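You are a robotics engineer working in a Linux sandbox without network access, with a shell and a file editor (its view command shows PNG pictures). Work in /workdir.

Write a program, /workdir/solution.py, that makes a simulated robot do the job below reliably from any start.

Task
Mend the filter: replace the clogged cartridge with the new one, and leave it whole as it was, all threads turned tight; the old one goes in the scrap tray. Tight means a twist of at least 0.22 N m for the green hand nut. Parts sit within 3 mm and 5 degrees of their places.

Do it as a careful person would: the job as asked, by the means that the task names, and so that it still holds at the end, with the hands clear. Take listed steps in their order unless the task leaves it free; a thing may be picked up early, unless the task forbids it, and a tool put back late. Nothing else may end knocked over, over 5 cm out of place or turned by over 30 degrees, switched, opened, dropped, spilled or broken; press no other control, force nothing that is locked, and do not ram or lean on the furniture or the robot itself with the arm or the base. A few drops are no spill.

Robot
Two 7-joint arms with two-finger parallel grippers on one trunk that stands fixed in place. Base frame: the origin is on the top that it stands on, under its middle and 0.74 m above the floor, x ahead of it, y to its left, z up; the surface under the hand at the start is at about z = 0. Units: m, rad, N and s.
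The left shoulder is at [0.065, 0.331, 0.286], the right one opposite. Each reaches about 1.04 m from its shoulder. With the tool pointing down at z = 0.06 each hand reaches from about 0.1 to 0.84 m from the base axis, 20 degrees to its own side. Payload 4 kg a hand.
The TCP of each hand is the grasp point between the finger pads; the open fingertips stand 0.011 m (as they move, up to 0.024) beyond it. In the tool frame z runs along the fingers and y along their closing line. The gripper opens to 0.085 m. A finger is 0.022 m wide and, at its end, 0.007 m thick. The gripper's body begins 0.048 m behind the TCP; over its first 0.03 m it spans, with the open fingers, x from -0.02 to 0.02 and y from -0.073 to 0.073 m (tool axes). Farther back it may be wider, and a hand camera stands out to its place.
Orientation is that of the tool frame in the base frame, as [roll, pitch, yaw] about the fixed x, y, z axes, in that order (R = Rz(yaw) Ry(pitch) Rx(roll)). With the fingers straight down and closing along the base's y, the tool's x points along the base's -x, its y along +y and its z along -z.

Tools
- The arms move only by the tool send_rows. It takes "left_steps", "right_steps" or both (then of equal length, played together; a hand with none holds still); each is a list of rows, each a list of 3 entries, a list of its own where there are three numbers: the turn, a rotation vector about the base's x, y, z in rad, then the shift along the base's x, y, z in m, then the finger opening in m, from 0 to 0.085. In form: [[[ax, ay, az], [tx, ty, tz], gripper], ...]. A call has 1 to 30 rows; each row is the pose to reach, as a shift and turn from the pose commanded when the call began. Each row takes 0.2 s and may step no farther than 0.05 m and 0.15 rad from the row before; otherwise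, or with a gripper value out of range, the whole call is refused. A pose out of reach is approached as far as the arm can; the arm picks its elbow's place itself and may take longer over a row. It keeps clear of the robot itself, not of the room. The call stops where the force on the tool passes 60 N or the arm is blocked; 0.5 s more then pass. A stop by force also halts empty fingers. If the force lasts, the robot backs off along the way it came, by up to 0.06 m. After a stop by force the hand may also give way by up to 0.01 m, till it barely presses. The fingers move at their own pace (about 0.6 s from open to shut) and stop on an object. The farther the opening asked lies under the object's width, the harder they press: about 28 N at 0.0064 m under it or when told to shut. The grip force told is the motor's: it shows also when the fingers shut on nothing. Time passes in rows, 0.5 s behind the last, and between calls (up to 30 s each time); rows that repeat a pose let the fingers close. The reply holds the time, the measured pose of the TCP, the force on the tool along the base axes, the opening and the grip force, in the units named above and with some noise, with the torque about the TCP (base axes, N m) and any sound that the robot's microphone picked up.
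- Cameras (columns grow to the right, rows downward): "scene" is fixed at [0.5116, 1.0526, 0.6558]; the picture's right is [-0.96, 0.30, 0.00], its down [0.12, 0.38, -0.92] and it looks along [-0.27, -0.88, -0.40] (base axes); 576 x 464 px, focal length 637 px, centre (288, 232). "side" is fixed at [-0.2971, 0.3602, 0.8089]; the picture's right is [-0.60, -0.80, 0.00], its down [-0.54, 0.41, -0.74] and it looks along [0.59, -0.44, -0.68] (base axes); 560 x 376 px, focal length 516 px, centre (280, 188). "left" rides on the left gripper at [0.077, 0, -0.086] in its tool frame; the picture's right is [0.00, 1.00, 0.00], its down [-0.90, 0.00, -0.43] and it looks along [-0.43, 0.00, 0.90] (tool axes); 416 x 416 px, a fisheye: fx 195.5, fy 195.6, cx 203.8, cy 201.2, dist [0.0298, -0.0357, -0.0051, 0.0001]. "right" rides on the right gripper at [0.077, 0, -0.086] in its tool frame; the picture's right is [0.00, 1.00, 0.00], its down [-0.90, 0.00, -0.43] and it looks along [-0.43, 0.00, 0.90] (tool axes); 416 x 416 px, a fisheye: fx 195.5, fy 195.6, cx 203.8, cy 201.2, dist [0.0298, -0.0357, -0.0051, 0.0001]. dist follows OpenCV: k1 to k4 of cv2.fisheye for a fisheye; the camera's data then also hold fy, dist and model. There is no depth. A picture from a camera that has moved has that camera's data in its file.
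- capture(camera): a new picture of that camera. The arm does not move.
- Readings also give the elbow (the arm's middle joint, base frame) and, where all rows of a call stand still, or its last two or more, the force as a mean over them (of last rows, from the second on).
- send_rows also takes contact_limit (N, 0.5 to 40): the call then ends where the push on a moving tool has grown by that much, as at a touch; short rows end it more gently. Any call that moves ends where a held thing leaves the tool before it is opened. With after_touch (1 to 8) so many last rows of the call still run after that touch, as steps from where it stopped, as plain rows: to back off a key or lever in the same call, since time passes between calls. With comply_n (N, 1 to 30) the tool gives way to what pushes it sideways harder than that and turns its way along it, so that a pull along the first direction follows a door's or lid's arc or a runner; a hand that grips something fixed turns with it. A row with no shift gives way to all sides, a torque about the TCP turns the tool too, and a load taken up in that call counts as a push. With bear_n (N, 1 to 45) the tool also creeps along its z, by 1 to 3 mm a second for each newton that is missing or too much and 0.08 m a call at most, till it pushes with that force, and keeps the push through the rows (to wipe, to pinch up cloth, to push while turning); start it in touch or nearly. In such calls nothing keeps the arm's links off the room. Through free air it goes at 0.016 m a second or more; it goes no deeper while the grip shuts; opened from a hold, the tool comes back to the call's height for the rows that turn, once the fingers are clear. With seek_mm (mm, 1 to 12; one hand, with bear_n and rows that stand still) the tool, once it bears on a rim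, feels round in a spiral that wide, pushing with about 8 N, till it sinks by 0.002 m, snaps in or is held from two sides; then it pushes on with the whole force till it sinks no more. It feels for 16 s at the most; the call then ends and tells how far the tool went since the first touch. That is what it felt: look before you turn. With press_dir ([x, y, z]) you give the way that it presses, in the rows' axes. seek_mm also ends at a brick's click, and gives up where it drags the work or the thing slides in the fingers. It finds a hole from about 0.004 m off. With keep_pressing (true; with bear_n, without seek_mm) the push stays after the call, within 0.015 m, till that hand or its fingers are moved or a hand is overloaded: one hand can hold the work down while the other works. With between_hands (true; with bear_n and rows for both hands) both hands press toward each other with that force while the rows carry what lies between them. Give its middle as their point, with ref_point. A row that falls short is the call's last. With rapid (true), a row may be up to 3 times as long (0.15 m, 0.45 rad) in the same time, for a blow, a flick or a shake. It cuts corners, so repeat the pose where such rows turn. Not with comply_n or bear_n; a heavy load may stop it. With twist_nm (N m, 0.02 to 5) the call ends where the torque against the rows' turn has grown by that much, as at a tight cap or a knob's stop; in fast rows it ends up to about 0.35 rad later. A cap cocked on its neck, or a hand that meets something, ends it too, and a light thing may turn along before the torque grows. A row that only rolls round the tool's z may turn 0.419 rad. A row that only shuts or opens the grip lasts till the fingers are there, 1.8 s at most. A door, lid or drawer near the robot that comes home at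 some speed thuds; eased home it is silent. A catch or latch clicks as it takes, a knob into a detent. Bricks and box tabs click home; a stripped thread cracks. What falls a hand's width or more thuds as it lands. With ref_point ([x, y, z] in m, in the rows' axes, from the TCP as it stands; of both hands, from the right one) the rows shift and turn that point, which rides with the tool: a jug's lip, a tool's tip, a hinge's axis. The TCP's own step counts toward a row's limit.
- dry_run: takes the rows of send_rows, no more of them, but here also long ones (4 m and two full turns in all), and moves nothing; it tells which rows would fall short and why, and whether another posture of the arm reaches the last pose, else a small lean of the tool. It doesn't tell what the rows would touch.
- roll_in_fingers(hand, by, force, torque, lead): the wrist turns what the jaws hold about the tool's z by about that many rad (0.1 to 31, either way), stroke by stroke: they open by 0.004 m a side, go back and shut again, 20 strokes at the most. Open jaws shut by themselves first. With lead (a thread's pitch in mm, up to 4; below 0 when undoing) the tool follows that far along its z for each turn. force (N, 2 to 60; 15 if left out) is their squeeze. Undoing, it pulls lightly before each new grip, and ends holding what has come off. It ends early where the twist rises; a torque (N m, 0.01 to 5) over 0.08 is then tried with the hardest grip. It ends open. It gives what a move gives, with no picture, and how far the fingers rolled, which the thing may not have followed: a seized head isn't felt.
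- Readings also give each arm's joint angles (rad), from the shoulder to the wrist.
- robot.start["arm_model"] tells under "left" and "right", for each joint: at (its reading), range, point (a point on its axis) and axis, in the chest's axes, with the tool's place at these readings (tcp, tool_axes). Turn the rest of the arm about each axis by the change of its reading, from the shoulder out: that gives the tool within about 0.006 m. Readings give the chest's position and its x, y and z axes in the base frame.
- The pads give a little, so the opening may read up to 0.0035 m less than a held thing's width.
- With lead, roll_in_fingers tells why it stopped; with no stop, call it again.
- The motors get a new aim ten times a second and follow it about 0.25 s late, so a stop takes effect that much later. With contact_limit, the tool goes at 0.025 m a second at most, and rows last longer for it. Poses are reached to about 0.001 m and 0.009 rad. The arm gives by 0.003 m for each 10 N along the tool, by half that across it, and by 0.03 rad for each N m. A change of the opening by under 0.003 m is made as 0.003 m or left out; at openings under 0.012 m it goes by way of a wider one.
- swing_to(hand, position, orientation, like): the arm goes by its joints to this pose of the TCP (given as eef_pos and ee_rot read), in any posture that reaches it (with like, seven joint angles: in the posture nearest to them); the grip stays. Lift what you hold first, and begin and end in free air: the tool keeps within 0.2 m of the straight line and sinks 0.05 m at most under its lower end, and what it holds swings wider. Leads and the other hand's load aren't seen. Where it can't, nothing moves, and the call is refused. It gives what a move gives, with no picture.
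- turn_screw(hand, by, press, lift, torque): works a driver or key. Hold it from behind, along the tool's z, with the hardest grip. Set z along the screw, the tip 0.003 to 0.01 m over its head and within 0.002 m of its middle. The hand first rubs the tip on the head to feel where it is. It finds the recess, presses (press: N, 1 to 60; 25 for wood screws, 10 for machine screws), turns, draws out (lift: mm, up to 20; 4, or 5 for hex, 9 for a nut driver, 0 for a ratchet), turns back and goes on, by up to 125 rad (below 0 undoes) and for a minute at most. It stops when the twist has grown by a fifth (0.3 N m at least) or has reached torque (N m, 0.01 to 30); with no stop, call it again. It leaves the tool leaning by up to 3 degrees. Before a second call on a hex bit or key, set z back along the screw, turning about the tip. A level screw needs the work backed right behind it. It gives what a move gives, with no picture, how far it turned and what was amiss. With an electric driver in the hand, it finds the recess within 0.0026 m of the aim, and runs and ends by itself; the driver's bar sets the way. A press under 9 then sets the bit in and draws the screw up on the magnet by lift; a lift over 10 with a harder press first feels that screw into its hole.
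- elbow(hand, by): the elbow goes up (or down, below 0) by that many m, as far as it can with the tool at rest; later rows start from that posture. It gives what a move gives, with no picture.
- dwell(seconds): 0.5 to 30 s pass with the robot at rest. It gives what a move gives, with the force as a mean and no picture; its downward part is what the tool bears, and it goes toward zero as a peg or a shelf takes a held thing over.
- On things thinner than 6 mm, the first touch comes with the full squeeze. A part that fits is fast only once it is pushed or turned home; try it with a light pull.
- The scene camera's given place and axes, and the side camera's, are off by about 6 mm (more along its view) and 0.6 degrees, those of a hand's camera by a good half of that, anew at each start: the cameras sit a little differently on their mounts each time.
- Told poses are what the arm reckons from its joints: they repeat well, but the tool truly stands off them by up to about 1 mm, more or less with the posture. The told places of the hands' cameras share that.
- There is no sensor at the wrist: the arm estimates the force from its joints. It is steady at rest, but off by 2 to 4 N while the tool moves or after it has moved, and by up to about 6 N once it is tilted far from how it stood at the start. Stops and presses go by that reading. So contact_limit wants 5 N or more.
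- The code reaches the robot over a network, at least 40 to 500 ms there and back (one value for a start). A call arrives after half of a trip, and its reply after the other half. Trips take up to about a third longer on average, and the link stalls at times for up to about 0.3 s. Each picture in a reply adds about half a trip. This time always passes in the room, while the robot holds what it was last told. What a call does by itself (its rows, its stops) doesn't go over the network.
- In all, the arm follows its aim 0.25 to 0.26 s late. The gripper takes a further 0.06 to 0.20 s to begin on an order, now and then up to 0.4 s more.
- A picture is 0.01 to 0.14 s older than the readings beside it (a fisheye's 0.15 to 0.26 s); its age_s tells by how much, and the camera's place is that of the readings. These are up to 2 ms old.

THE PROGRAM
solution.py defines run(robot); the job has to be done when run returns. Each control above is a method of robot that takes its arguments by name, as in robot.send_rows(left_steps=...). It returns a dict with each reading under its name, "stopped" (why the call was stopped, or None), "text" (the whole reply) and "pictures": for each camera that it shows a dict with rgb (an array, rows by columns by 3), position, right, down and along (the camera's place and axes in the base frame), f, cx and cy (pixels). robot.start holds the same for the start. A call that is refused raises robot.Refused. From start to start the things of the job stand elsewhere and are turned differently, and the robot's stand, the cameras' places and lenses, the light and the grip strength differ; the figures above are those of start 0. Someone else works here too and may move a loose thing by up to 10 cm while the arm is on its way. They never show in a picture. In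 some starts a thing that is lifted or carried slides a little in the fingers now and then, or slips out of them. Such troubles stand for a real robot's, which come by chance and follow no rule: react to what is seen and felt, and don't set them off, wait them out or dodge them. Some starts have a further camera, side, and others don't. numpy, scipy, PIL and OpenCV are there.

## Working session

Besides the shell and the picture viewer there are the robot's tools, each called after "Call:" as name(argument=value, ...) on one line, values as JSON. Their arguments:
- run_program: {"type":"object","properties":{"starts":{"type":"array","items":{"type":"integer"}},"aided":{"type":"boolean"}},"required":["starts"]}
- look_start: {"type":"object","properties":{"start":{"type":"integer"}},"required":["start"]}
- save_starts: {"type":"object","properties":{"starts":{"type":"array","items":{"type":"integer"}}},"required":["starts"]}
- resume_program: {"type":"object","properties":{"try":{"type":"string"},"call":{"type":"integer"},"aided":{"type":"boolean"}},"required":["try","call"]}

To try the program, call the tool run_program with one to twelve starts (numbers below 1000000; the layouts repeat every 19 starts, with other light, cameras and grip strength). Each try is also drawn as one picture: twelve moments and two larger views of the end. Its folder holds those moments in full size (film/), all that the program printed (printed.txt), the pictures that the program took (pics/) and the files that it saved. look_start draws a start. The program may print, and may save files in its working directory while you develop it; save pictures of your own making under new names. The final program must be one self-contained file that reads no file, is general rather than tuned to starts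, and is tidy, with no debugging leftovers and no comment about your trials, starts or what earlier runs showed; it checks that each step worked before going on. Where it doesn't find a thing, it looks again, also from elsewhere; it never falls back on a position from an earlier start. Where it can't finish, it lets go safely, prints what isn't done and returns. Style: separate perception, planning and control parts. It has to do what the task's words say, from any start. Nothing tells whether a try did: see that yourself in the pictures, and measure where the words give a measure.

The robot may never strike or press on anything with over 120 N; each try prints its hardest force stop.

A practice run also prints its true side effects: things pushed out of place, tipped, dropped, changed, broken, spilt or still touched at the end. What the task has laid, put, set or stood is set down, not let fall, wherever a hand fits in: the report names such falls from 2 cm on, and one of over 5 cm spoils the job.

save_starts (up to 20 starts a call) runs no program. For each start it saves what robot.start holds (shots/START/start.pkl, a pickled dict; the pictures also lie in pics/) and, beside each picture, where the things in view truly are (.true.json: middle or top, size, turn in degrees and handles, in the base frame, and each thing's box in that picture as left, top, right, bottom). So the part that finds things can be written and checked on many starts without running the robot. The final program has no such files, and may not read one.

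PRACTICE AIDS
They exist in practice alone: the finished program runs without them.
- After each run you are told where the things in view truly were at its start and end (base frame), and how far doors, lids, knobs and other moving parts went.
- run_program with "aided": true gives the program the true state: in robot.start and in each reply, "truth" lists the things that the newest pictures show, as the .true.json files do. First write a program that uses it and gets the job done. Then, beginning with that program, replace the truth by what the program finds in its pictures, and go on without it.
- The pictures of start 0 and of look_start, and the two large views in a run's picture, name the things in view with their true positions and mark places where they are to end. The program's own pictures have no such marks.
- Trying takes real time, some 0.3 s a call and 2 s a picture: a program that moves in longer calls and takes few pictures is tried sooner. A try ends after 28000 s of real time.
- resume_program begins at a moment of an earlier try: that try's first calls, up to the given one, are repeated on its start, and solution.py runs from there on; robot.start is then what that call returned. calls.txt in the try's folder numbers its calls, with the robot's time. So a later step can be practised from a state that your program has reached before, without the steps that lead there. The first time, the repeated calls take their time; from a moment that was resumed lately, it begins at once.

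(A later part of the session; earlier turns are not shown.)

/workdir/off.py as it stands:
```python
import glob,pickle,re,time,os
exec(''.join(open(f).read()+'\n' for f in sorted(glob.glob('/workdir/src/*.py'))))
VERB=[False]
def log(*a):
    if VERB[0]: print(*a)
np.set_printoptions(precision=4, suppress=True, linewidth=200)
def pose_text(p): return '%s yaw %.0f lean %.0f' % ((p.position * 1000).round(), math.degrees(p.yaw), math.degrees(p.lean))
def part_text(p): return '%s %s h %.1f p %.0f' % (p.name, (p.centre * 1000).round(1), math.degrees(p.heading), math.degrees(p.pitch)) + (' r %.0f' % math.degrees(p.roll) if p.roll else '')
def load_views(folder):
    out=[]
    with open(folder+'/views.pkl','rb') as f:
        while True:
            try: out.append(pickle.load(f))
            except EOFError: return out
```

```bash
cd /workdir && ls && ls runs 2>/dev/null | tail -30; cat t16.py; wc -l src/*
```

```text
bells.pkl
build.py
cal.pkl
cal2.pkl
cam.py
data.py
dbg.py
elb.py
exp1.py
exp2.py
exp3.py
exp4.py
exp5.py
exp6.py
exp7.py
exp8.py
exp9.py
hooks
insp.pkl
lg.sh
lib0.py
mk.sh
montage.py
off.py
p1.py
p2.py
p3.py
pics
proto1.py
rest.py
rows.pkl
runs
short.py
shots
show_truth.py
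solution.py
src
src_v1
src_v2
src_v3
start0
sub.py
sv.py
t1.py
t10.py
t11.py
t12.py
t13.py
t14.py
t15.py
t16.py
t17.py
t18.py
t19.py
t2.py
t20.py
t21.py
t22.py
t23.py
t24.py
t25.py
t3.py
t4.py
t5.py
t6.py
t7.py
t8.py
t9.py
tile.py
tm.py
v
017_start99
018_start45
019_start107
019_start108
019_start109
019_start110
019_start111
019_start112
019_start113
019_start114
019_start115
019_start116
019_start117
019_start118
020_start110
021_start110
022_start20
022_start22
022_start23
022_start27
022_start29
022_start32
022_start33
022_start36
023_start21
023_start23
023_start27
023_start33
023_start34
023_start36
# bench from an unaided run (no truth): parse the survey line
from off import *
import functools
@functools.cache
def bench_of(d):
    R=load_views(d); M={r['side']:r['mount'] for r in R}
    first=[r for r in R if not np.any(r['mount']) and r['position'][2]>0.3]
    V=[View(r['picture'],M[r['side']]) for r in first]
    s=open(d+'/log.txt').read(); i=s.index('survey {'); t=s[i:s.index('STEP',i)]
    n=[float(x) for x in re.findall(r'-?\d+\.\d*',t)]
    st=np.array(n[6:12]).reshape(2,3); c=st.mean(0)
    b=Bench({'left':st,'right':np.array(n[:6]).reshape(2,3)},TableMap(V,c),find_tray(V,c,0.35)); b.V=V; b.newc=np.array(n[-4:-1])
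    return b
def draw(b,d):
    t=b.table
    plans=np.array([np.where(v.clear_of_fingers(t.grid),v.sample('light',t.grid),np.nan) for v in b.V])
    g=np.nan_to_num(np.exp(np.nanmedian(plans,0))-20).clip(0,255)
    im=np.stack([g,g,g],-1)
    im[...,1]+=(t.room>0.03)*60+(t.room>0)*30; im[...,2]+=(t.foreign>0)*70+(t.foreign>0.04)*60
    im=cv2.resize(im.clip(0,255).astype(np.uint8)[::-1,::-1],None,fx=3,fy=3,interpolation=cv2.INTER_NEAREST)
    def px(p):
        c=(np.array(p[:2])-t.grid[0,0,:2])/t.CELL; n=len(t.grid)-1
        return int((n-c[1])*3),int((n-c[0])*3)
    for x,y,r,top in b.obstacles():
        if r!=0.012: cv2.circle(im,px((x,y)),max(1,int(r/t.CELL*3)),(255,200,0),1)
    for s in SIDES:
        for r in (0.25,0.64): cv2.circle(im,px(shoulder(s)),int(r/t.CELL*3),(0,255,255) if s=='left' else (255,0,255),1)
    im=im[140:560].copy(); cv2.putText(im,d,(4,16),0,0.5,(0,255,255),1); return im
if __name__=='__main__':
    import sys,warnings; warnings.simplefilter('ignore')
    ims=[draw(bench_of('runs/'+d),d) for d in sys.argv[1:]]
    while len(ims)%2: ims.append(ims[0]*0)
    cv2.imwrite('v/a.png',np.vstack([np.hstack(ims[i:i+2]) for i in range(0,len(ims),2)]))
   52 src/a_head.py
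  137 src/b_shapes.py
  437 src/c_perception.py
  424 src/d_planning.py
  133 src/e_control.py
  516 src/f_job.py
 1699 total
```

```bash
cd /workdir && cat src/a_head.py src/b_shapes.py
```

```text
"""Mend the filter: open it, scrap the clogged cartridge, fit the new one, close it.

The file has five parts: the shapes of the things, perception, planning, control, and the job.
Lengths are in metres and angles in radians, in the robot's base frame unless said otherwise.
"""
import itertools
import math
from contextlib import suppress
from copy import copy
from dataclasses import dataclass, replace
from functools import cache

import cv2
import numpy as np
from scipy import ndimage
from scipy.linalg import null_space
from scipy.optimize import least_squares
from scipy.spatial.transform import Rotation

UP = np.array([0.0, 0.0, 1.0])


class Trouble(Exception):
    """A step cannot be finished."""


class Unreachable(Trouble):
    """No hand gets to a place; nothing has happened."""


def wrap(angle, period=2 * math.pi):
    return (angle + period / 2) % period - period / 2


def level(angle):
    """The horizontal unit vector with this heading."""
    return np.array([math.cos(angle), math.sin(angle), 0.0])


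def heading_of(vector):
    return math.atan2(vector[1], vector[0])


def at_height(point, z):
    return np.array([point[0], point[1], z])


def apart(a, b):
    """The horizontal distance between two points."""
    return math.hypot(a[0] - b[0], a[1] - b[1])


# ---------------------------------------------------------------------------------------------
# The things of the job
# ---------------------------------------------------------------------------------------------

@dataclass(frozen=True)
class Shape:
    radius: float          # half its outer width
    height: float          # of its body
    width: float           # finger gap when it is held
    grip: float            # TCP over its foot when it is held upright
    seat: float            # height of its foot when it is fitted
    entry: float           # height of the first thing that its foot has to pass on the way there
    pin: float = 0.0       # how far a pin stands out of its top
    length: float = 0.0    # 0 for round things


NUT = Shape(radius=0.0176, height=0.026, width=0.0304, grip=0.026, seat=0.152, entry=0.169)
YOKE = Shape(radius=0.013, height=0.012, width=0.026, grip=0.0255, seat=0.140, entry=0.169,
             length=0.140)
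BELL = Shape(radius=0.0275, height=0.099, width=0.0545, grip=0.085, seat=0.040, entry=0.136,
             pin=0.022)
CARTRIDGE = Shape(radius=0.0205, height=0.096, width=0.040, grip=0.083, seat=0.040, entry=0.085)

LOBE = math.pi / 3         # from one lobe of a nut to the next
CAP_RADIUS = 0.007         # the pale disc on top of a nut
BOSS_RADIUS, BOSS_HEIGHT = 0.011, 0.008         # the metal foot of a nut
BORE_RADIUS = 0.006        # the hole through a cartridge
PIN_RADIUS = 0.005
STUD_SPACING = 0.112
STUD_TOP = 0.169
PLATE_LENGTH, PLATE_WIDTH, PLATE_TOP = 0.15, 0.1, 0.005      # the filter's base plate
NUT_TOP = NUT.seat + NUT.height
THREAD_PITCH = 0.00125
THREAD_LENGTH = 0.008
TRAY_SIDE, TRAY_RIM, TRAY_FLOOR = 0.135, 0.035, 0.004

UPRIGHT, LYING, UPSIDE_DOWN = 0.0, math.pi / 2, math.pi


@dataclass(eq=False)
class Part:
    """A loose part and how it rests. The heading is that of the yoke's length, of a nut's lobe, or
    of a lying part's top end; the pitch is the angle of its axis from the vertical. Only the yoke
    has a roll, when it stands more or less on its long edge."""
    name: str
    shape: Shape
    colour: str
    centre: np.ndarray
    heading: float = 0.0
    pitch: float = UPRIGHT
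    roll: float = 0.0
    stud: int = None       # the one that a nut belongs on
    lost: bool = False     # then its centre only tells where to begin looking

    @property
    def axis(self):
        return level(self.heading) * math.sin(self.pitch) + UP * math.cos(self.pitch)

    @property
    def axes(self):
        return Rotation.from_euler("ZYX", [self.heading, self.pitch, self.roll]).as_matrix()

    @property
    def line(self):
        """The direction in which it is long."""
        return self.axes[:, 0] if self.shape.length else self.axis

    @property
    def looks_round(self):
        return not self.shape.length and self.pitch in (UPRIGHT, UPSIDE_DOWN)

    @property
    def upright(self):
        return self.pitch == UPRIGHT and not self.roll

    @property
    def width(self):
        return self.shape.height if self.roll else self.shape.width

    @property
    def half_height(self):
        shape = self.shape
        return abs(self.axes[2].round(9)) @ [shape.length or shape.width, shape.width, shape.height] / 2

    @property
    def foot(self):
        return self.centre[2] - self.half_height

    @property
    def top(self):
        pin = self.shape.pin if self.pitch == UPRIGHT else 0.0
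        return self.centre[2] + self.half_height + pin

    def resting(self, place, heading=None, pitch=UPRIGHT):
        """This part with its foot at the given place."""
        part = replace(self, heading=self.heading if heading is None else heading, pitch=pitch, lost=False)
        part.centre = np.asarray(place, float) + UP * part.half_height
        return part

    def flipped(self):
        """This part with its ends swapped."""
        return replace(self, heading=self.heading + math.pi, pitch=math.pi - self.pitch)

    def straightened(self):
        """This part with its pitch from 0 to pi, and its angles rounded where they are near a rest."""
        pitch, roll = wrap(self.pitch), wrap(self.roll, math.pi)
        quarter = round(abs(pitch) / LYING) * LYING
        near = abs(abs(pitch) - quarter) < (0.3 if self.shape is NUT else 0.1)
        return replace(self, heading=self.heading + math.pi * (pitch < 0), pitch=quarter if near else abs(pitch),
                       roll=0.0 if abs(roll) < 0.5 else roll * math.copysign(1, pitch))

    def become(self, other):
        self.centre, self.lost = other.centre, False
        self.heading, self.pitch, self.roll = other.heading, other.pitch, other.roll

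    def lose(self, near):
        self.centre, self.roll, self.lost = at_height(near, self.centre[2]), 0.0, True

    def spheres(self):
        """Rows of x, y, z and radius that roughly fill it."""
        shape = self.shape
        half = shape.length / 2 - shape.radius if shape.length else max(0.0, shape.height / 2 - 0.6 * shape.radius)
        steps = np.linspace(-half, half, 1 + 2 * math.ceil(half / 0.015))
        return np.c_[self.centre + steps[:, None] * self.line, np.full(len(steps), shape.radius)]


@dataclass
class Tray:
    centre: np.ndarray
    heading: float

    def holds(self, point, margin=0.0):
        offset = at_height(point - self.centre, 0.0)
        sides = [abs(offset @ level(self.heading + turn)) for turn in (0, math.pi / 2)]
        return max(sides) < TRAY_SIDE / 2 - margin
```

```bash
cd /workdir && cat src/c_perception.py
```

```text
# ---------------------------------------------------------------------------------------------
# Perception
# ---------------------------------------------------------------------------------------------

class View:
    """A picture of a hand camera, as channels that are high on things of one colour."""

    def __init__(self, picture, mount):
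        self.picture = picture
        self.set_mount(mount)
        rgb = picture["rgb"].astype(np.float32)
        plain = rgb[(rgb.mean(2) > 40) & (rgb.mean(2) < 220)]
        if len(plain):
            rgb /= np.median(plain / plain.mean(1, keepdims=True), axis=0)
        red, green, blue = rgb.transpose(2, 0, 1)
        grey = rgb.mean(2)
        self.channels = {
            "light": np.log(grey + 20),
            "pale": np.log(red + 60),
            "green": np.minimum(green - red, 2 * (green - blue)) / (grey + 30),
            "blue": np.minimum(blue - red, 4 * (blue - green) + 20) / (grey + 30),
            "red": (red - np.maximum(green, blue)) / (grey + 30),
            "brown": np.minimum(red - blue, 2 * (green - blue)) / (grey + 30),
        }

    def set_mount(self, mount):
        """Correct the camera's told place by a shift and a turn, both in its own axes."""
        axes = np.stack([self.picture[key] for key in ("right", "down", "along")], axis=1)
        self.eye = np.asarray(self.picture["position"], float) + axes @ mount[:3]
        self.axes = axes @ Rotation.from_rotvec(mount[3:]).as_matrix()

    def project(self, points):
        lens = self.picture
        x, y, z = np.moveaxis((points - self.eye) @ self.axes, -1, 0)
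        off = np.hypot(x, y) + 1e-9
        angle = np.arctan2(off, z)
        bent = angle * np.polyval([*lens["dist"][::-1], 1.0], angle ** 2)
        scale = np.where(angle < 1.03, bent, 9.0) / off
        return np.stack([lens["cx"] + lens["f"] * scale * x, lens["cy"] + lens["fy"] * scale * y], -1)

    def sample(self, channel, points):
        """The channel where these points show; NaN outside the picture."""
        u, v = np.moveaxis(self.project(points), -1, 0)
        return ndimage.map_coordinates(self.channels[channel], [v, u], order=1, cval=np.nan)

    def clear_of_fingers(self, points):
        _, down, along = np.moveaxis((points - self.eye) @ self.axes, -1, 0)
        return down < 0.12 * along

    def pixel_at(self, point):
        return np.linalg.norm(point - self.eye) / self.picture["f"]


@dataclass
class Outline:
    """A level contour across which a channel falls, along the normals. With a depth, it is the
    top of a prism whose sides have the same colour."""
    points: np.ndarray
    normals: np.ndarray
    channel: str
    depth: float = 0.0

    def turned(self, angle):
        turn = Rotation.from_rotvec(UP * angle).as_matrix()
        return replace(self, points=self.points @ turn.T, normals=self.normals @ turn.T)

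    def __add__(self, other):
        return replace(self, points=np.r_[self.points, other.points],
                       normals=np.r_[self.normals, other.normals])


def circle(radius, channel, count=36, hole=False, depth=0.0):
    normals = np.array([level(a) for a in np.linspace(0, 2 * math.pi, count, endpoint=False)])
    return Outline(radius * normals, -normals if hole else normals, channel, depth)


def rectangle(length, width, channel, depth=0.0):
    points, normals = [], []
    for turn, (ahead, across, count) in enumerate([(length, width, 6), (width, length, 10)] * 2):
        normal, side = level(turn * math.pi / 2), level((turn + 1) * math.pi / 2)
        for step in np.linspace(-1, 1, count) * (across / 2 - 0.006):
            points.append(normal * ahead / 2 + side * step)
            normals.append(normal)
    return Outline(np.array(points), np.array(normals), channel, depth)


def grid_about(centre, count, cell):
    steps = np.arange(-count, count + 1) * cell
    x, y = np.meshgrid(steps, steps, indexing="ij")
    return np.stack([x, y, 0 * x], -1) + centre


def match(views, outline, centre, half, band, headings=(0.0,), least=0.45):
    """Where, within half of the centre and at its height, the views show the outline to within
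    the band: a list of (share of the outline that shows, place, heading), best first."""
    cell = band / 2.5
    count = math.ceil(half / cell)
    pad = math.ceil((np.linalg.norm(outline.points, axis=1).max() + band) / cell) + 1
    size = 2 * count + 1
    shares = np.zeros((len(views), len(headings), size, size), np.float32)
    for view, share in zip(views, shares):
        plans = np.array([view.sample(outline.channel, grid_about(centre - UP * drop, count + pad, cell))
                          for drop in {0.0, outline.depth}])

        def shifted(offset):
            i, j = np.round(offset[:2] / cell).astype(int) + pad
            return plans[:, i:i + size, j:j + size]

        for heading, total in zip(headings, share):
            turned = outline.turned(heading)
            for point, normal in zip(turned.points, turned.normals):
                fall = np.nan_to_num(shifted(point - band * normal) - shifted(point + band * normal))
                total += np.clip(fall.max(0) / 0.2, -1, 1) / len(turned.points)
    shares = np.sort(shares, axis=0)[-2:].mean(0)
    shares = ndimage.gaussian_filter(shares, (0, 1, 1), mode="nearest")
    best, grid = shares.max(0), grid_about(centre, count, cell)
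    tops = (best == ndimage.maximum_filter(best, 2 * round(0.015 / cell) + 1)) & (best > least)
    found = [(float(best[i, j]), grid[i, j], headings[shares[:, i, j].argmax()])
             for i, j in np.argwhere(tops)]
    return sorted(found, key=lambda entry: -entry[0])


def find_edges(view, channel, points, normals, span):
    """How far along each normal, within the span, the channel falls most steeply, in pixels; and
    how sharp that edge is, from 0 to 1."""
    pixel = view.pixel_at(points.mean(0))
    offsets = np.linspace(-span, span, 41)
    profiles = view.sample(channel, points[:, None] + offsets[:, None] * normals[:, None])
    falls = np.nan_to_num(-ndimage.gaussian_filter1d(profiles, 14 * pixel / span, axis=1, order=1, mode="nearest"))
    steepest = falls.max(1)
    weights = np.clip(falls - 0.6 * steepest[:, None], 0, None) + 1e-12
    return weights @ offsets / weights.sum(1) / pixel, np.clip(steepest * 500 * pixel / span, 0, 1)


def solve_edges(system, edges, sharpness, slack):
    """Least squares that disregards edges which are off by much more than the slack.
    Gives the solution, and which edges bear it out."""
    trust = sharpness
    for _ in range(8):
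        change = np.linalg.lstsq(system * trust[:, None], edges * trust, rcond=1e-9)[0]
        misfit = (edges - system @ change) / slack
        trust = sharpness / np.hypot(1, misfit)
    return change, (abs(misfit) < 1.75) & (sharpness > 0.5)


def fit_outline(view, outline, centre, heading, reach):
    """Slide the outline onto the picture's edges, to a fraction of a pixel.
    Gives its place and heading, or None where the edges don't bear it out."""
    centre, pixel, swell = centre.copy(), view.pixel_at(centre), 0.0
    for span in (reach, 0.6 * reach, 0.6 * reach):
        turned = outline.turned(heading)
        facing = np.sum(turned.normals * (view.eye - centre - turned.points), axis=1) > 0
        points = centre + turned.points + swell * turned.normals - np.outer(facing, UP * outline.depth)
        system = np.c_[turned.normals[:, :2], np.cross(turned.points, turned.normals)[:, 2], np.ones(len(points))]
        change, agreeing = solve_edges(system / pixel, *find_edges(view, outline.channel, points, turned.normals, span), 0.4)
        centre[:2] += change[:2]
        heading, swell = heading + change[2], swell + change[3]
    log("      fit", outline.channel, "agree %.2f swell %.1f px %.2f" % (agreeing.mean(), swell * 1000, pixel * 1000))  # dbg
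    return (centre, heading) if agreeing.mean() > 0.5 and abs(swell) < 0.001 + 0.8 * pixel else None


def drum(radius, low, high):
    ring = circle(radius, None, 24).points
    return np.r_[ring + low * UP, ring + high * UP]


def solids(part):
    """The convex solids that make up a part's look from above: their corners, their channel, and
    how many points of their edge to look at."""
    shape, half = part.shape, part.shape.height / 2
    if shape is YOKE:
        box = np.array(list(itertools.product((-1, 1), repeat=3))) * [shape.length / 2, shape.radius, half]
        found = [(box, part.colour, 48)]
    elif shape is NUT:
        metal = drum(CAP_RADIUS, half, half) if part.pitch < 0.9 else drum(BOSS_RADIUS, -half, BOSS_HEIGHT - half)
        found = [(drum(0.017, BOSS_HEIGHT - half, half), part.colour, 24), (metal, "pale", 20)]
    else:
        found = [(drum(shape.radius, -half, half), part.colour, 44)]
        found += [(drum(PIN_RADIUS, half, half + shape.pin), part.colour, 12)] * bool(shape.pin)
    return [(part.centre + corners @ part.axes.T, channel, count) for corners, channel, count in found]


def silhouette(view, corners, count):
    """Evenly spaced points of a convex solid that lie on its edge in the view, and their normals."""
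    rays = corners - view.eye
    sight = rays.mean(0)
    plane = null_space(sight[None])
    flat = rays @ plane / (rays @ sight)[:, None]
    hull = cv2.convexHull(flat.astype(np.float32), returnPoints=False)[:, 0]
    hull = np.r_[hull, hull[0]]
    sides = np.diff(flat[hull], axis=0)
    ends = np.r_[0, np.cumsum(np.linalg.norm(sides, axis=1))]
    index, share = np.divmod(np.interp((np.arange(count) + 0.5) / count * ends[-1], ends, range(len(ends))), 1)
    index = index.astype(int)
    points = corners[hull[index]] + share[:, None] * (corners[hull[index + 1]] - corners[hull[index]])
    normals = sides[index] @ [[0, -1], [1, 0]] @ plane.T
    return points, normals / np.linalg.norm(normals, axis=1, keepdims=True)


def fit_pose(views, part, propped=False):
    """Move a part till its silhouettes lie on the edges in the views; it keeps its height and tilt
    unless it may be propped on something. Gives the share of the silhouettes that then shows, and
    the part. The bell mirrors its surroundings and has faint edges, so its smooth wall counts too."""
    free = np.array([True, True, propped, True, propped, propped and part.shape is YOKE, True])
    stiffness = np.diag(np.where(free, [1, 1, 30, 1, 4, 3, 3], 1e7))
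    for span in (0.012, 0.009, 0.007, 0.005, 0.004, 0.004):
        system, edges, contrasts = [], [], []
        hinges = np.array([UP, level(part.heading + math.pi / 2), part.axes[:, 0]])
        for view, (corners, channel, count) in itertools.product(views, solids(part)):
            points, normals = silhouette(view, corners, count)
            pixel = view.pixel_at(part.centre)
            system.append(np.c_[normals, np.cross(points - part.centre, normals) @ hinges.T,
                                np.full(count, pixel)] / pixel)
            edges.append(find_edges(view, channel, points, normals, span))
            contrasts.append(view.sample(channel, points - 2 * pixel * normals)
                             - view.sample(channel, points + 2 * pixel * normals))
        change, agreeing = solve_edges(np.vstack([*system, stiffness]),
                                       *np.hstack([*edges, [np.zeros(len(free)), np.ones(len(free))]]), 0.6)
        change *= free
        part = replace(part, centre=part.centre + change[:3], heading=part.heading + change[3],
                       pitch=part.pitch + change[4], roll=part.roll + change[5])
    showing = agreeing[:-len(free)] * np.clip(np.nan_to_num(np.concatenate(contrasts)) / 0.2, 0, 1)
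    if part.shape is BELL:
        showing = showing * (0.6 + np.mean([smoothness(view, part) for view in views]))
    return showing.mean(), part


def smoothness(view, part):
    """The share of a round part's near side on which the light varies smoothly along its axis."""
    across = np.cross(part.axis, view.eye - part.centre)
    across *= part.shape.radius / np.linalg.norm(across)
    angles = np.linspace(-1, 1, 9)[:, None]
    arc = part.centre + np.sin(angles) * across + np.cos(angles) * np.cross(across, part.axis)
    light = view.sample("light", arc + np.linspace(-0.4, 0.4, 11)[:, None, None] * part.shape.height * part.axis)
    return np.mean(abs(np.diff(light, 2, axis=0)) < 0.06)


def top_outline(part):
    """The outline by which the top of an upright part is measured."""
    shape = part.shape
    if shape is NUT:
        return circle(CAP_RADIUS, "pale")
    if shape is YOKE:
        return rectangle(shape.length, 2 * shape.radius, "blue", depth=shape.height)
    if shape is BELL:
        return circle(shape.radius, "light", 48)
    return circle(BORE_RADIUS, "light", hole=True)


def colour_agrees(view, part):
    """Tell the two cartridges apart, and an upright nut from any other pale spot."""
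    ring = part.centre + circle(0.0115, part.colour).points @ part.axes.T
    if part.shape is NUT and part.pitch == UPRIGHT:
        return np.mean(view.sample("green", ring + UP * part.half_height) > 0.03) > 0.6
    if part.shape is CARTRIDGE:
        body = ring + np.linspace(-0.02, 0.04, 5)[:, None, None] * part.axis
        return (np.median(view.sample("brown", body)) > 0.11) == (part.colour == "brown")
    return True


def lobe_heading(view, nut):
    """The direction of one of a nut's six lobes."""
    ring = circle(NUT.radius, "green", 72)
    green = np.nan_to_num(view.sample("green", nut.centre + 0.01 * UP + ring.points))
    return np.angle(green @ (ring.normals[:, 0] + 1j * ring.normals[:, 1]) ** 6) / 6


def measure(view, part, half=0.015):
    """The part as this view shows it, close to how it is thought to rest, or None."""
    if not part.upright:
        share, seen = fit_pose([view], part)
        log("      pose %.2f" % share)  # dbg
        half_hidden = share > 0.3 and apart(seen.centre, part.centre) < 0.004
        return seen if share > 0.5 else part if half_hidden else None
    outline = top_outline(part)
    headings = [part.heading + turn for turn in ((-0.2, -0.1, 0, 0.1, 0.2) if part.shape.length else (0,))]
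    top = part.centre + UP * part.half_height
    for share, place, heading in match([view], outline, top, half, 0.0035, headings)[:2]:
        log("      match", part.name, round(share, 2), (place * 1000).round(1))  # dbg
        fitted = fit_outline(view, outline, place, heading, 0.004)
        if fitted:
            seen = part.resting(at_height(fitted[0], part.foot), fitted[1])
            if part.shape is NUT:
                seen.heading = lobe_heading(view, seen)
            if colour_agrees(view, seen):
                return seen
    return None


def find_studs(view):
    """The tops of two nuts that stand on a blue yoke, or None."""
    knob = circle(NUT.radius, "green", 24)
    knobs = [place for _, place, _ in match([view], knob, at_height(view.eye, NUT_TOP - 0.008), 0.3, 0.007)]
    for first, second in itertools.combinations(knobs, 2):
        line = at_height(first, NUT.seat) + np.linspace(0.25, 0.75, 15)[:, None] * (second - first)
        if abs(apart(first, second) - STUD_SPACING) < 0.015 and np.mean(view.sample("blue", line) > 0.15) > 0.3:
            return np.array(sorted([at_height(first, NUT_TOP), at_height(second, NUT_TOP)], key=lambda p: p[1]))
    return None


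def calibrate(views, studs):
    """From views of both nuts, find how the camera sits on the hand and where the studs are.
    Gives (mount, studs), or None where the views don't agree."""
    sightings = []
    for view, (index, stud) in itertools.product(views, enumerate(studs)):
        nut = measure(view, Part("nut", NUT, "green", stud - UP * NUT.height / 2), 0.016)
        if nut:
            sightings.append((view, index, view.project(at_height(nut.centre, NUT_TOP))))
    if len(sightings) < 8:
        return None

    def places(values):
        return np.c_[values[6:].reshape(2, 2), [NUT_TOP, NUT_TOP]]

    def misfits(values):
        for view in views:
            view.set_mount(values[:6])
        tops = places(values)
        pixels = np.concatenate([view.project(tops[index]) - pixel for view, index, pixel in sightings])
        return np.r_[pixels / 0.4, values[:3] / 0.006, values[3:6] / 0.01,
                     (apart(*tops) - STUD_SPACING) / 0.0003]

    best = least_squares(misfits, np.r_[np.zeros(6), studs[:, :2].ravel()], x_scale=0.001, loss="soft_l1").x
    return (best[:6], places(best)) if np.median(abs(misfits(best))) < 1.0 else None


def find_tray(views, near, half):
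    outline = rectangle(TRAY_SIDE, TRAY_SIDE, "red", depth=TRAY_RIM)
    found = match(views, outline, at_height(near, TRAY_RIM), half, 0.012, np.radians(range(0, 90, 6)), 0.5)
    return Tray(at_height(found[0][1], 0.0), found[0][2]) if found else None


class TableMap:
    """The bench seen from above, in cells.
    foreign: how far each cell lies inside a large bright thing, or inside what no view shows.
    room: how far each cell lies inside the bare table that reaches in between the arms, abreast of the filter."""

    CELL = 0.005

    def __init__(self, views, centre):
        self.grid = grid_about(at_height(centre, 0.0), 130, self.CELL)
        distance = np.linalg.norm(self.grid - at_height(centre, 0.0), axis=-1)
        plans = np.array([np.where(view.clear_of_fingers(self.grid), view.sample("light", self.grid), np.nan)
                          for view in views])
        plans -= np.nanpercentile(plans[:, distance < 0.25], 25, axis=1)[:, None, None]
        shown = ~np.isnan(plans)
        bright = [self.large_hulls((plan > 0.85) & (distance > 0.11)) for plan in plans] & shown
        hidden = bright.sum(0) >= 0.55 * shown.sum(0)
        self.foreign = self.depth(hidden & (self.depth(self.depth(hidden) < 0.06) < 0.1))

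        ahead, aside = (self.slope(plans, order) for order in ((1, 0), (0, 1)))
        crosswise = (ahead > 0.02) & (ahead > 3 * aside)
        brinks = ndimage.uniform_filter1d(crosswise.astype(float), round(0.5 / self.CELL), axis=1) > 0.4
        steep = (np.hypot(ahead, aside) > 0.04) | brinks
        edges, _ = ndimage.label(steep | hidden, np.ones((3, 3)))
        room = self.depth((edges == 0) | (np.bincount(edges.ravel())[edges] < 20))
        patches, _ = ndimage.label(room > 0.02)
        abreast = (abs(self.grid[..., 0] - centre[0]) < 0.13) & (abs(self.grid[..., 1]) < 0.33)
        near = np.isin(patches, patches[abreast & (patches > 0)])
        self.room = np.where(self.depth(~near) < 0.02, room, 0.0)

    def is_inside(self, point):
        """Whether the point is ahead of the robot, and the bare table is seen to reach farther."""
        return point[0] > -0.05 and all(self.extent(way) > point @ way for way in np.array([[1, 0, 0], [0, 1, 0], [0, -1, 0]]))

    def extent(self, direction):
        """How far the bare table is seen to reach in this direction, ahead of the arms' columns."""
        return np.max(self.grid[(self.room > 0) & (self.grid[..., 0] > 0.15)] @ direction, initial=-1.0)

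    @staticmethod
    def slope(plans, order):
        slopes = [abs(ndimage.gaussian_filter(plan, 1.0, order, truncate=2)) for plan in plans]
        return np.ma.median(np.ma.masked_invalid(slopes), axis=0).filled(1.0)

    def depth(self, mask):
        return ndimage.distance_transform_edt(mask) * self.CELL

    def large_hulls(self, mask):
        hulls = np.zeros(mask.shape, np.uint8)
        for blob in cv2.findContours(mask.astype(np.uint8), cv2.RETR_EXTERNAL, cv2.CHAIN_APPROX_SIMPLE)[0]:
            if cv2.contourArea(blob) * self.CELL ** 2 > 0.004:
                cv2.fillConvexPoly(hulls, cv2.convexHull(blob), 1)
        return hulls > 0

    def rule_out(self, place, radius):
        self.room = np.clip(np.linalg.norm(self.grid - at_height(place, 0.0), axis=-1) - radius, 0.0, self.room)

    def room_at(self, points):
        cells = np.round((points[..., :2] - self.grid[0, 0, :2]) / self.CELL).astype(int)
        return self.room[tuple(np.moveaxis(np.clip(cells, 0, len(self.room) - 1), -1, 0))]


def guesses(views, part, pitch, near, half):
    """Where the views suggest that the part rests with this pitch, with its foot as high as the
    point that it is near: a list of (share of its outline that shows, part), best first."""
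    shape, headings, band = part.shape, np.radians(range(0, 180, 6)), 0.005
    if shape is YOKE:
        outline, height, band = top_outline(part), shape.height, 0.007
    elif pitch == UPRIGHT:
        outline, height, headings = circle(shape.radius, part.colour, 54), shape.height, (0.0,)
        if shape is CARTRIDGE:
            outline += top_outline(part)
    elif shape is NUT:
        outline, height = rectangle(shape.height - BOSS_HEIGHT, 2 * shape.radius, part.colour), shape.radius
    else:
        outline, height, band = rectangle(shape.height, 2 * shape.radius, part.colour), shape.radius, 0.007
    return [(share, part.resting(at_height(place, near[2]), heading, pitch))
            for share, place, heading in match(views, outline, near + height * UP, half, band, headings, 0.55)]


def recognise(views, guess):
    """How the part rests about the guessed place, as two close views show it, or None."""
    shape, foot = guess.shape, at_height(guess.centre, guess.foot)
    if guess.looks_round and shape is not NUT:
        first, second = (measure(view, guess) for view in views)
        return first if first and second and apart(first.centre, second.centre) < 0.005 else None
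    if shape is NUT:
        rests = [guess.resting(foot, 0.0, pitch) for pitch in (UPRIGHT, UPSIDE_DOWN)]
        rests += [guess.resting(foot, turn * math.pi / 4, LYING) for turn in range(8)]
    else:
        turns = (0.0, math.pi) if shape.pin else (0.0,)
        rolls = (0.0, 1.1, -1.1, math.pi / 2) if shape is YOKE else (0.0,)
        rests = [replace(guess, roll=roll).resting(foot + shift * guess.line, guess.heading + turn, guess.pitch)
                 for shift, turn, roll in itertools.product((0.0, 0.012, -0.012), turns, rolls)]
    fits = [fit_pose(views, rest) for rest in rests]
    if max(share for share, _ in fits) < 0.85:
        props = [(0.005, 0.0), (0.03, 0.0)] + [(0.02, 0.45), (0.02, -0.45)] * (shape is not NUT)
        for rest, (lift, tilt) in itertools.product(rests, props):
            start = replace(rest, centre=rest.centre + lift * UP, pitch=rest.pitch + tilt)
            share, part = fit_pose(views, start, True)
            if guess.foot - 0.01 < part.foot < guess.foot + 0.05:
                fits.append((share - 0.1, part.straightened()))
    share, part = max(fits, key=lambda fit: fit[0] - 0.05 * bool(fit[1].roll))
    log("      recognise %.2f" % share, part_text(part))  # dbg
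    if part.upright:
        part = measure(views[0], part) or part
    return part if share > 0.55 and colour_agrees(views[0], part) else None
```

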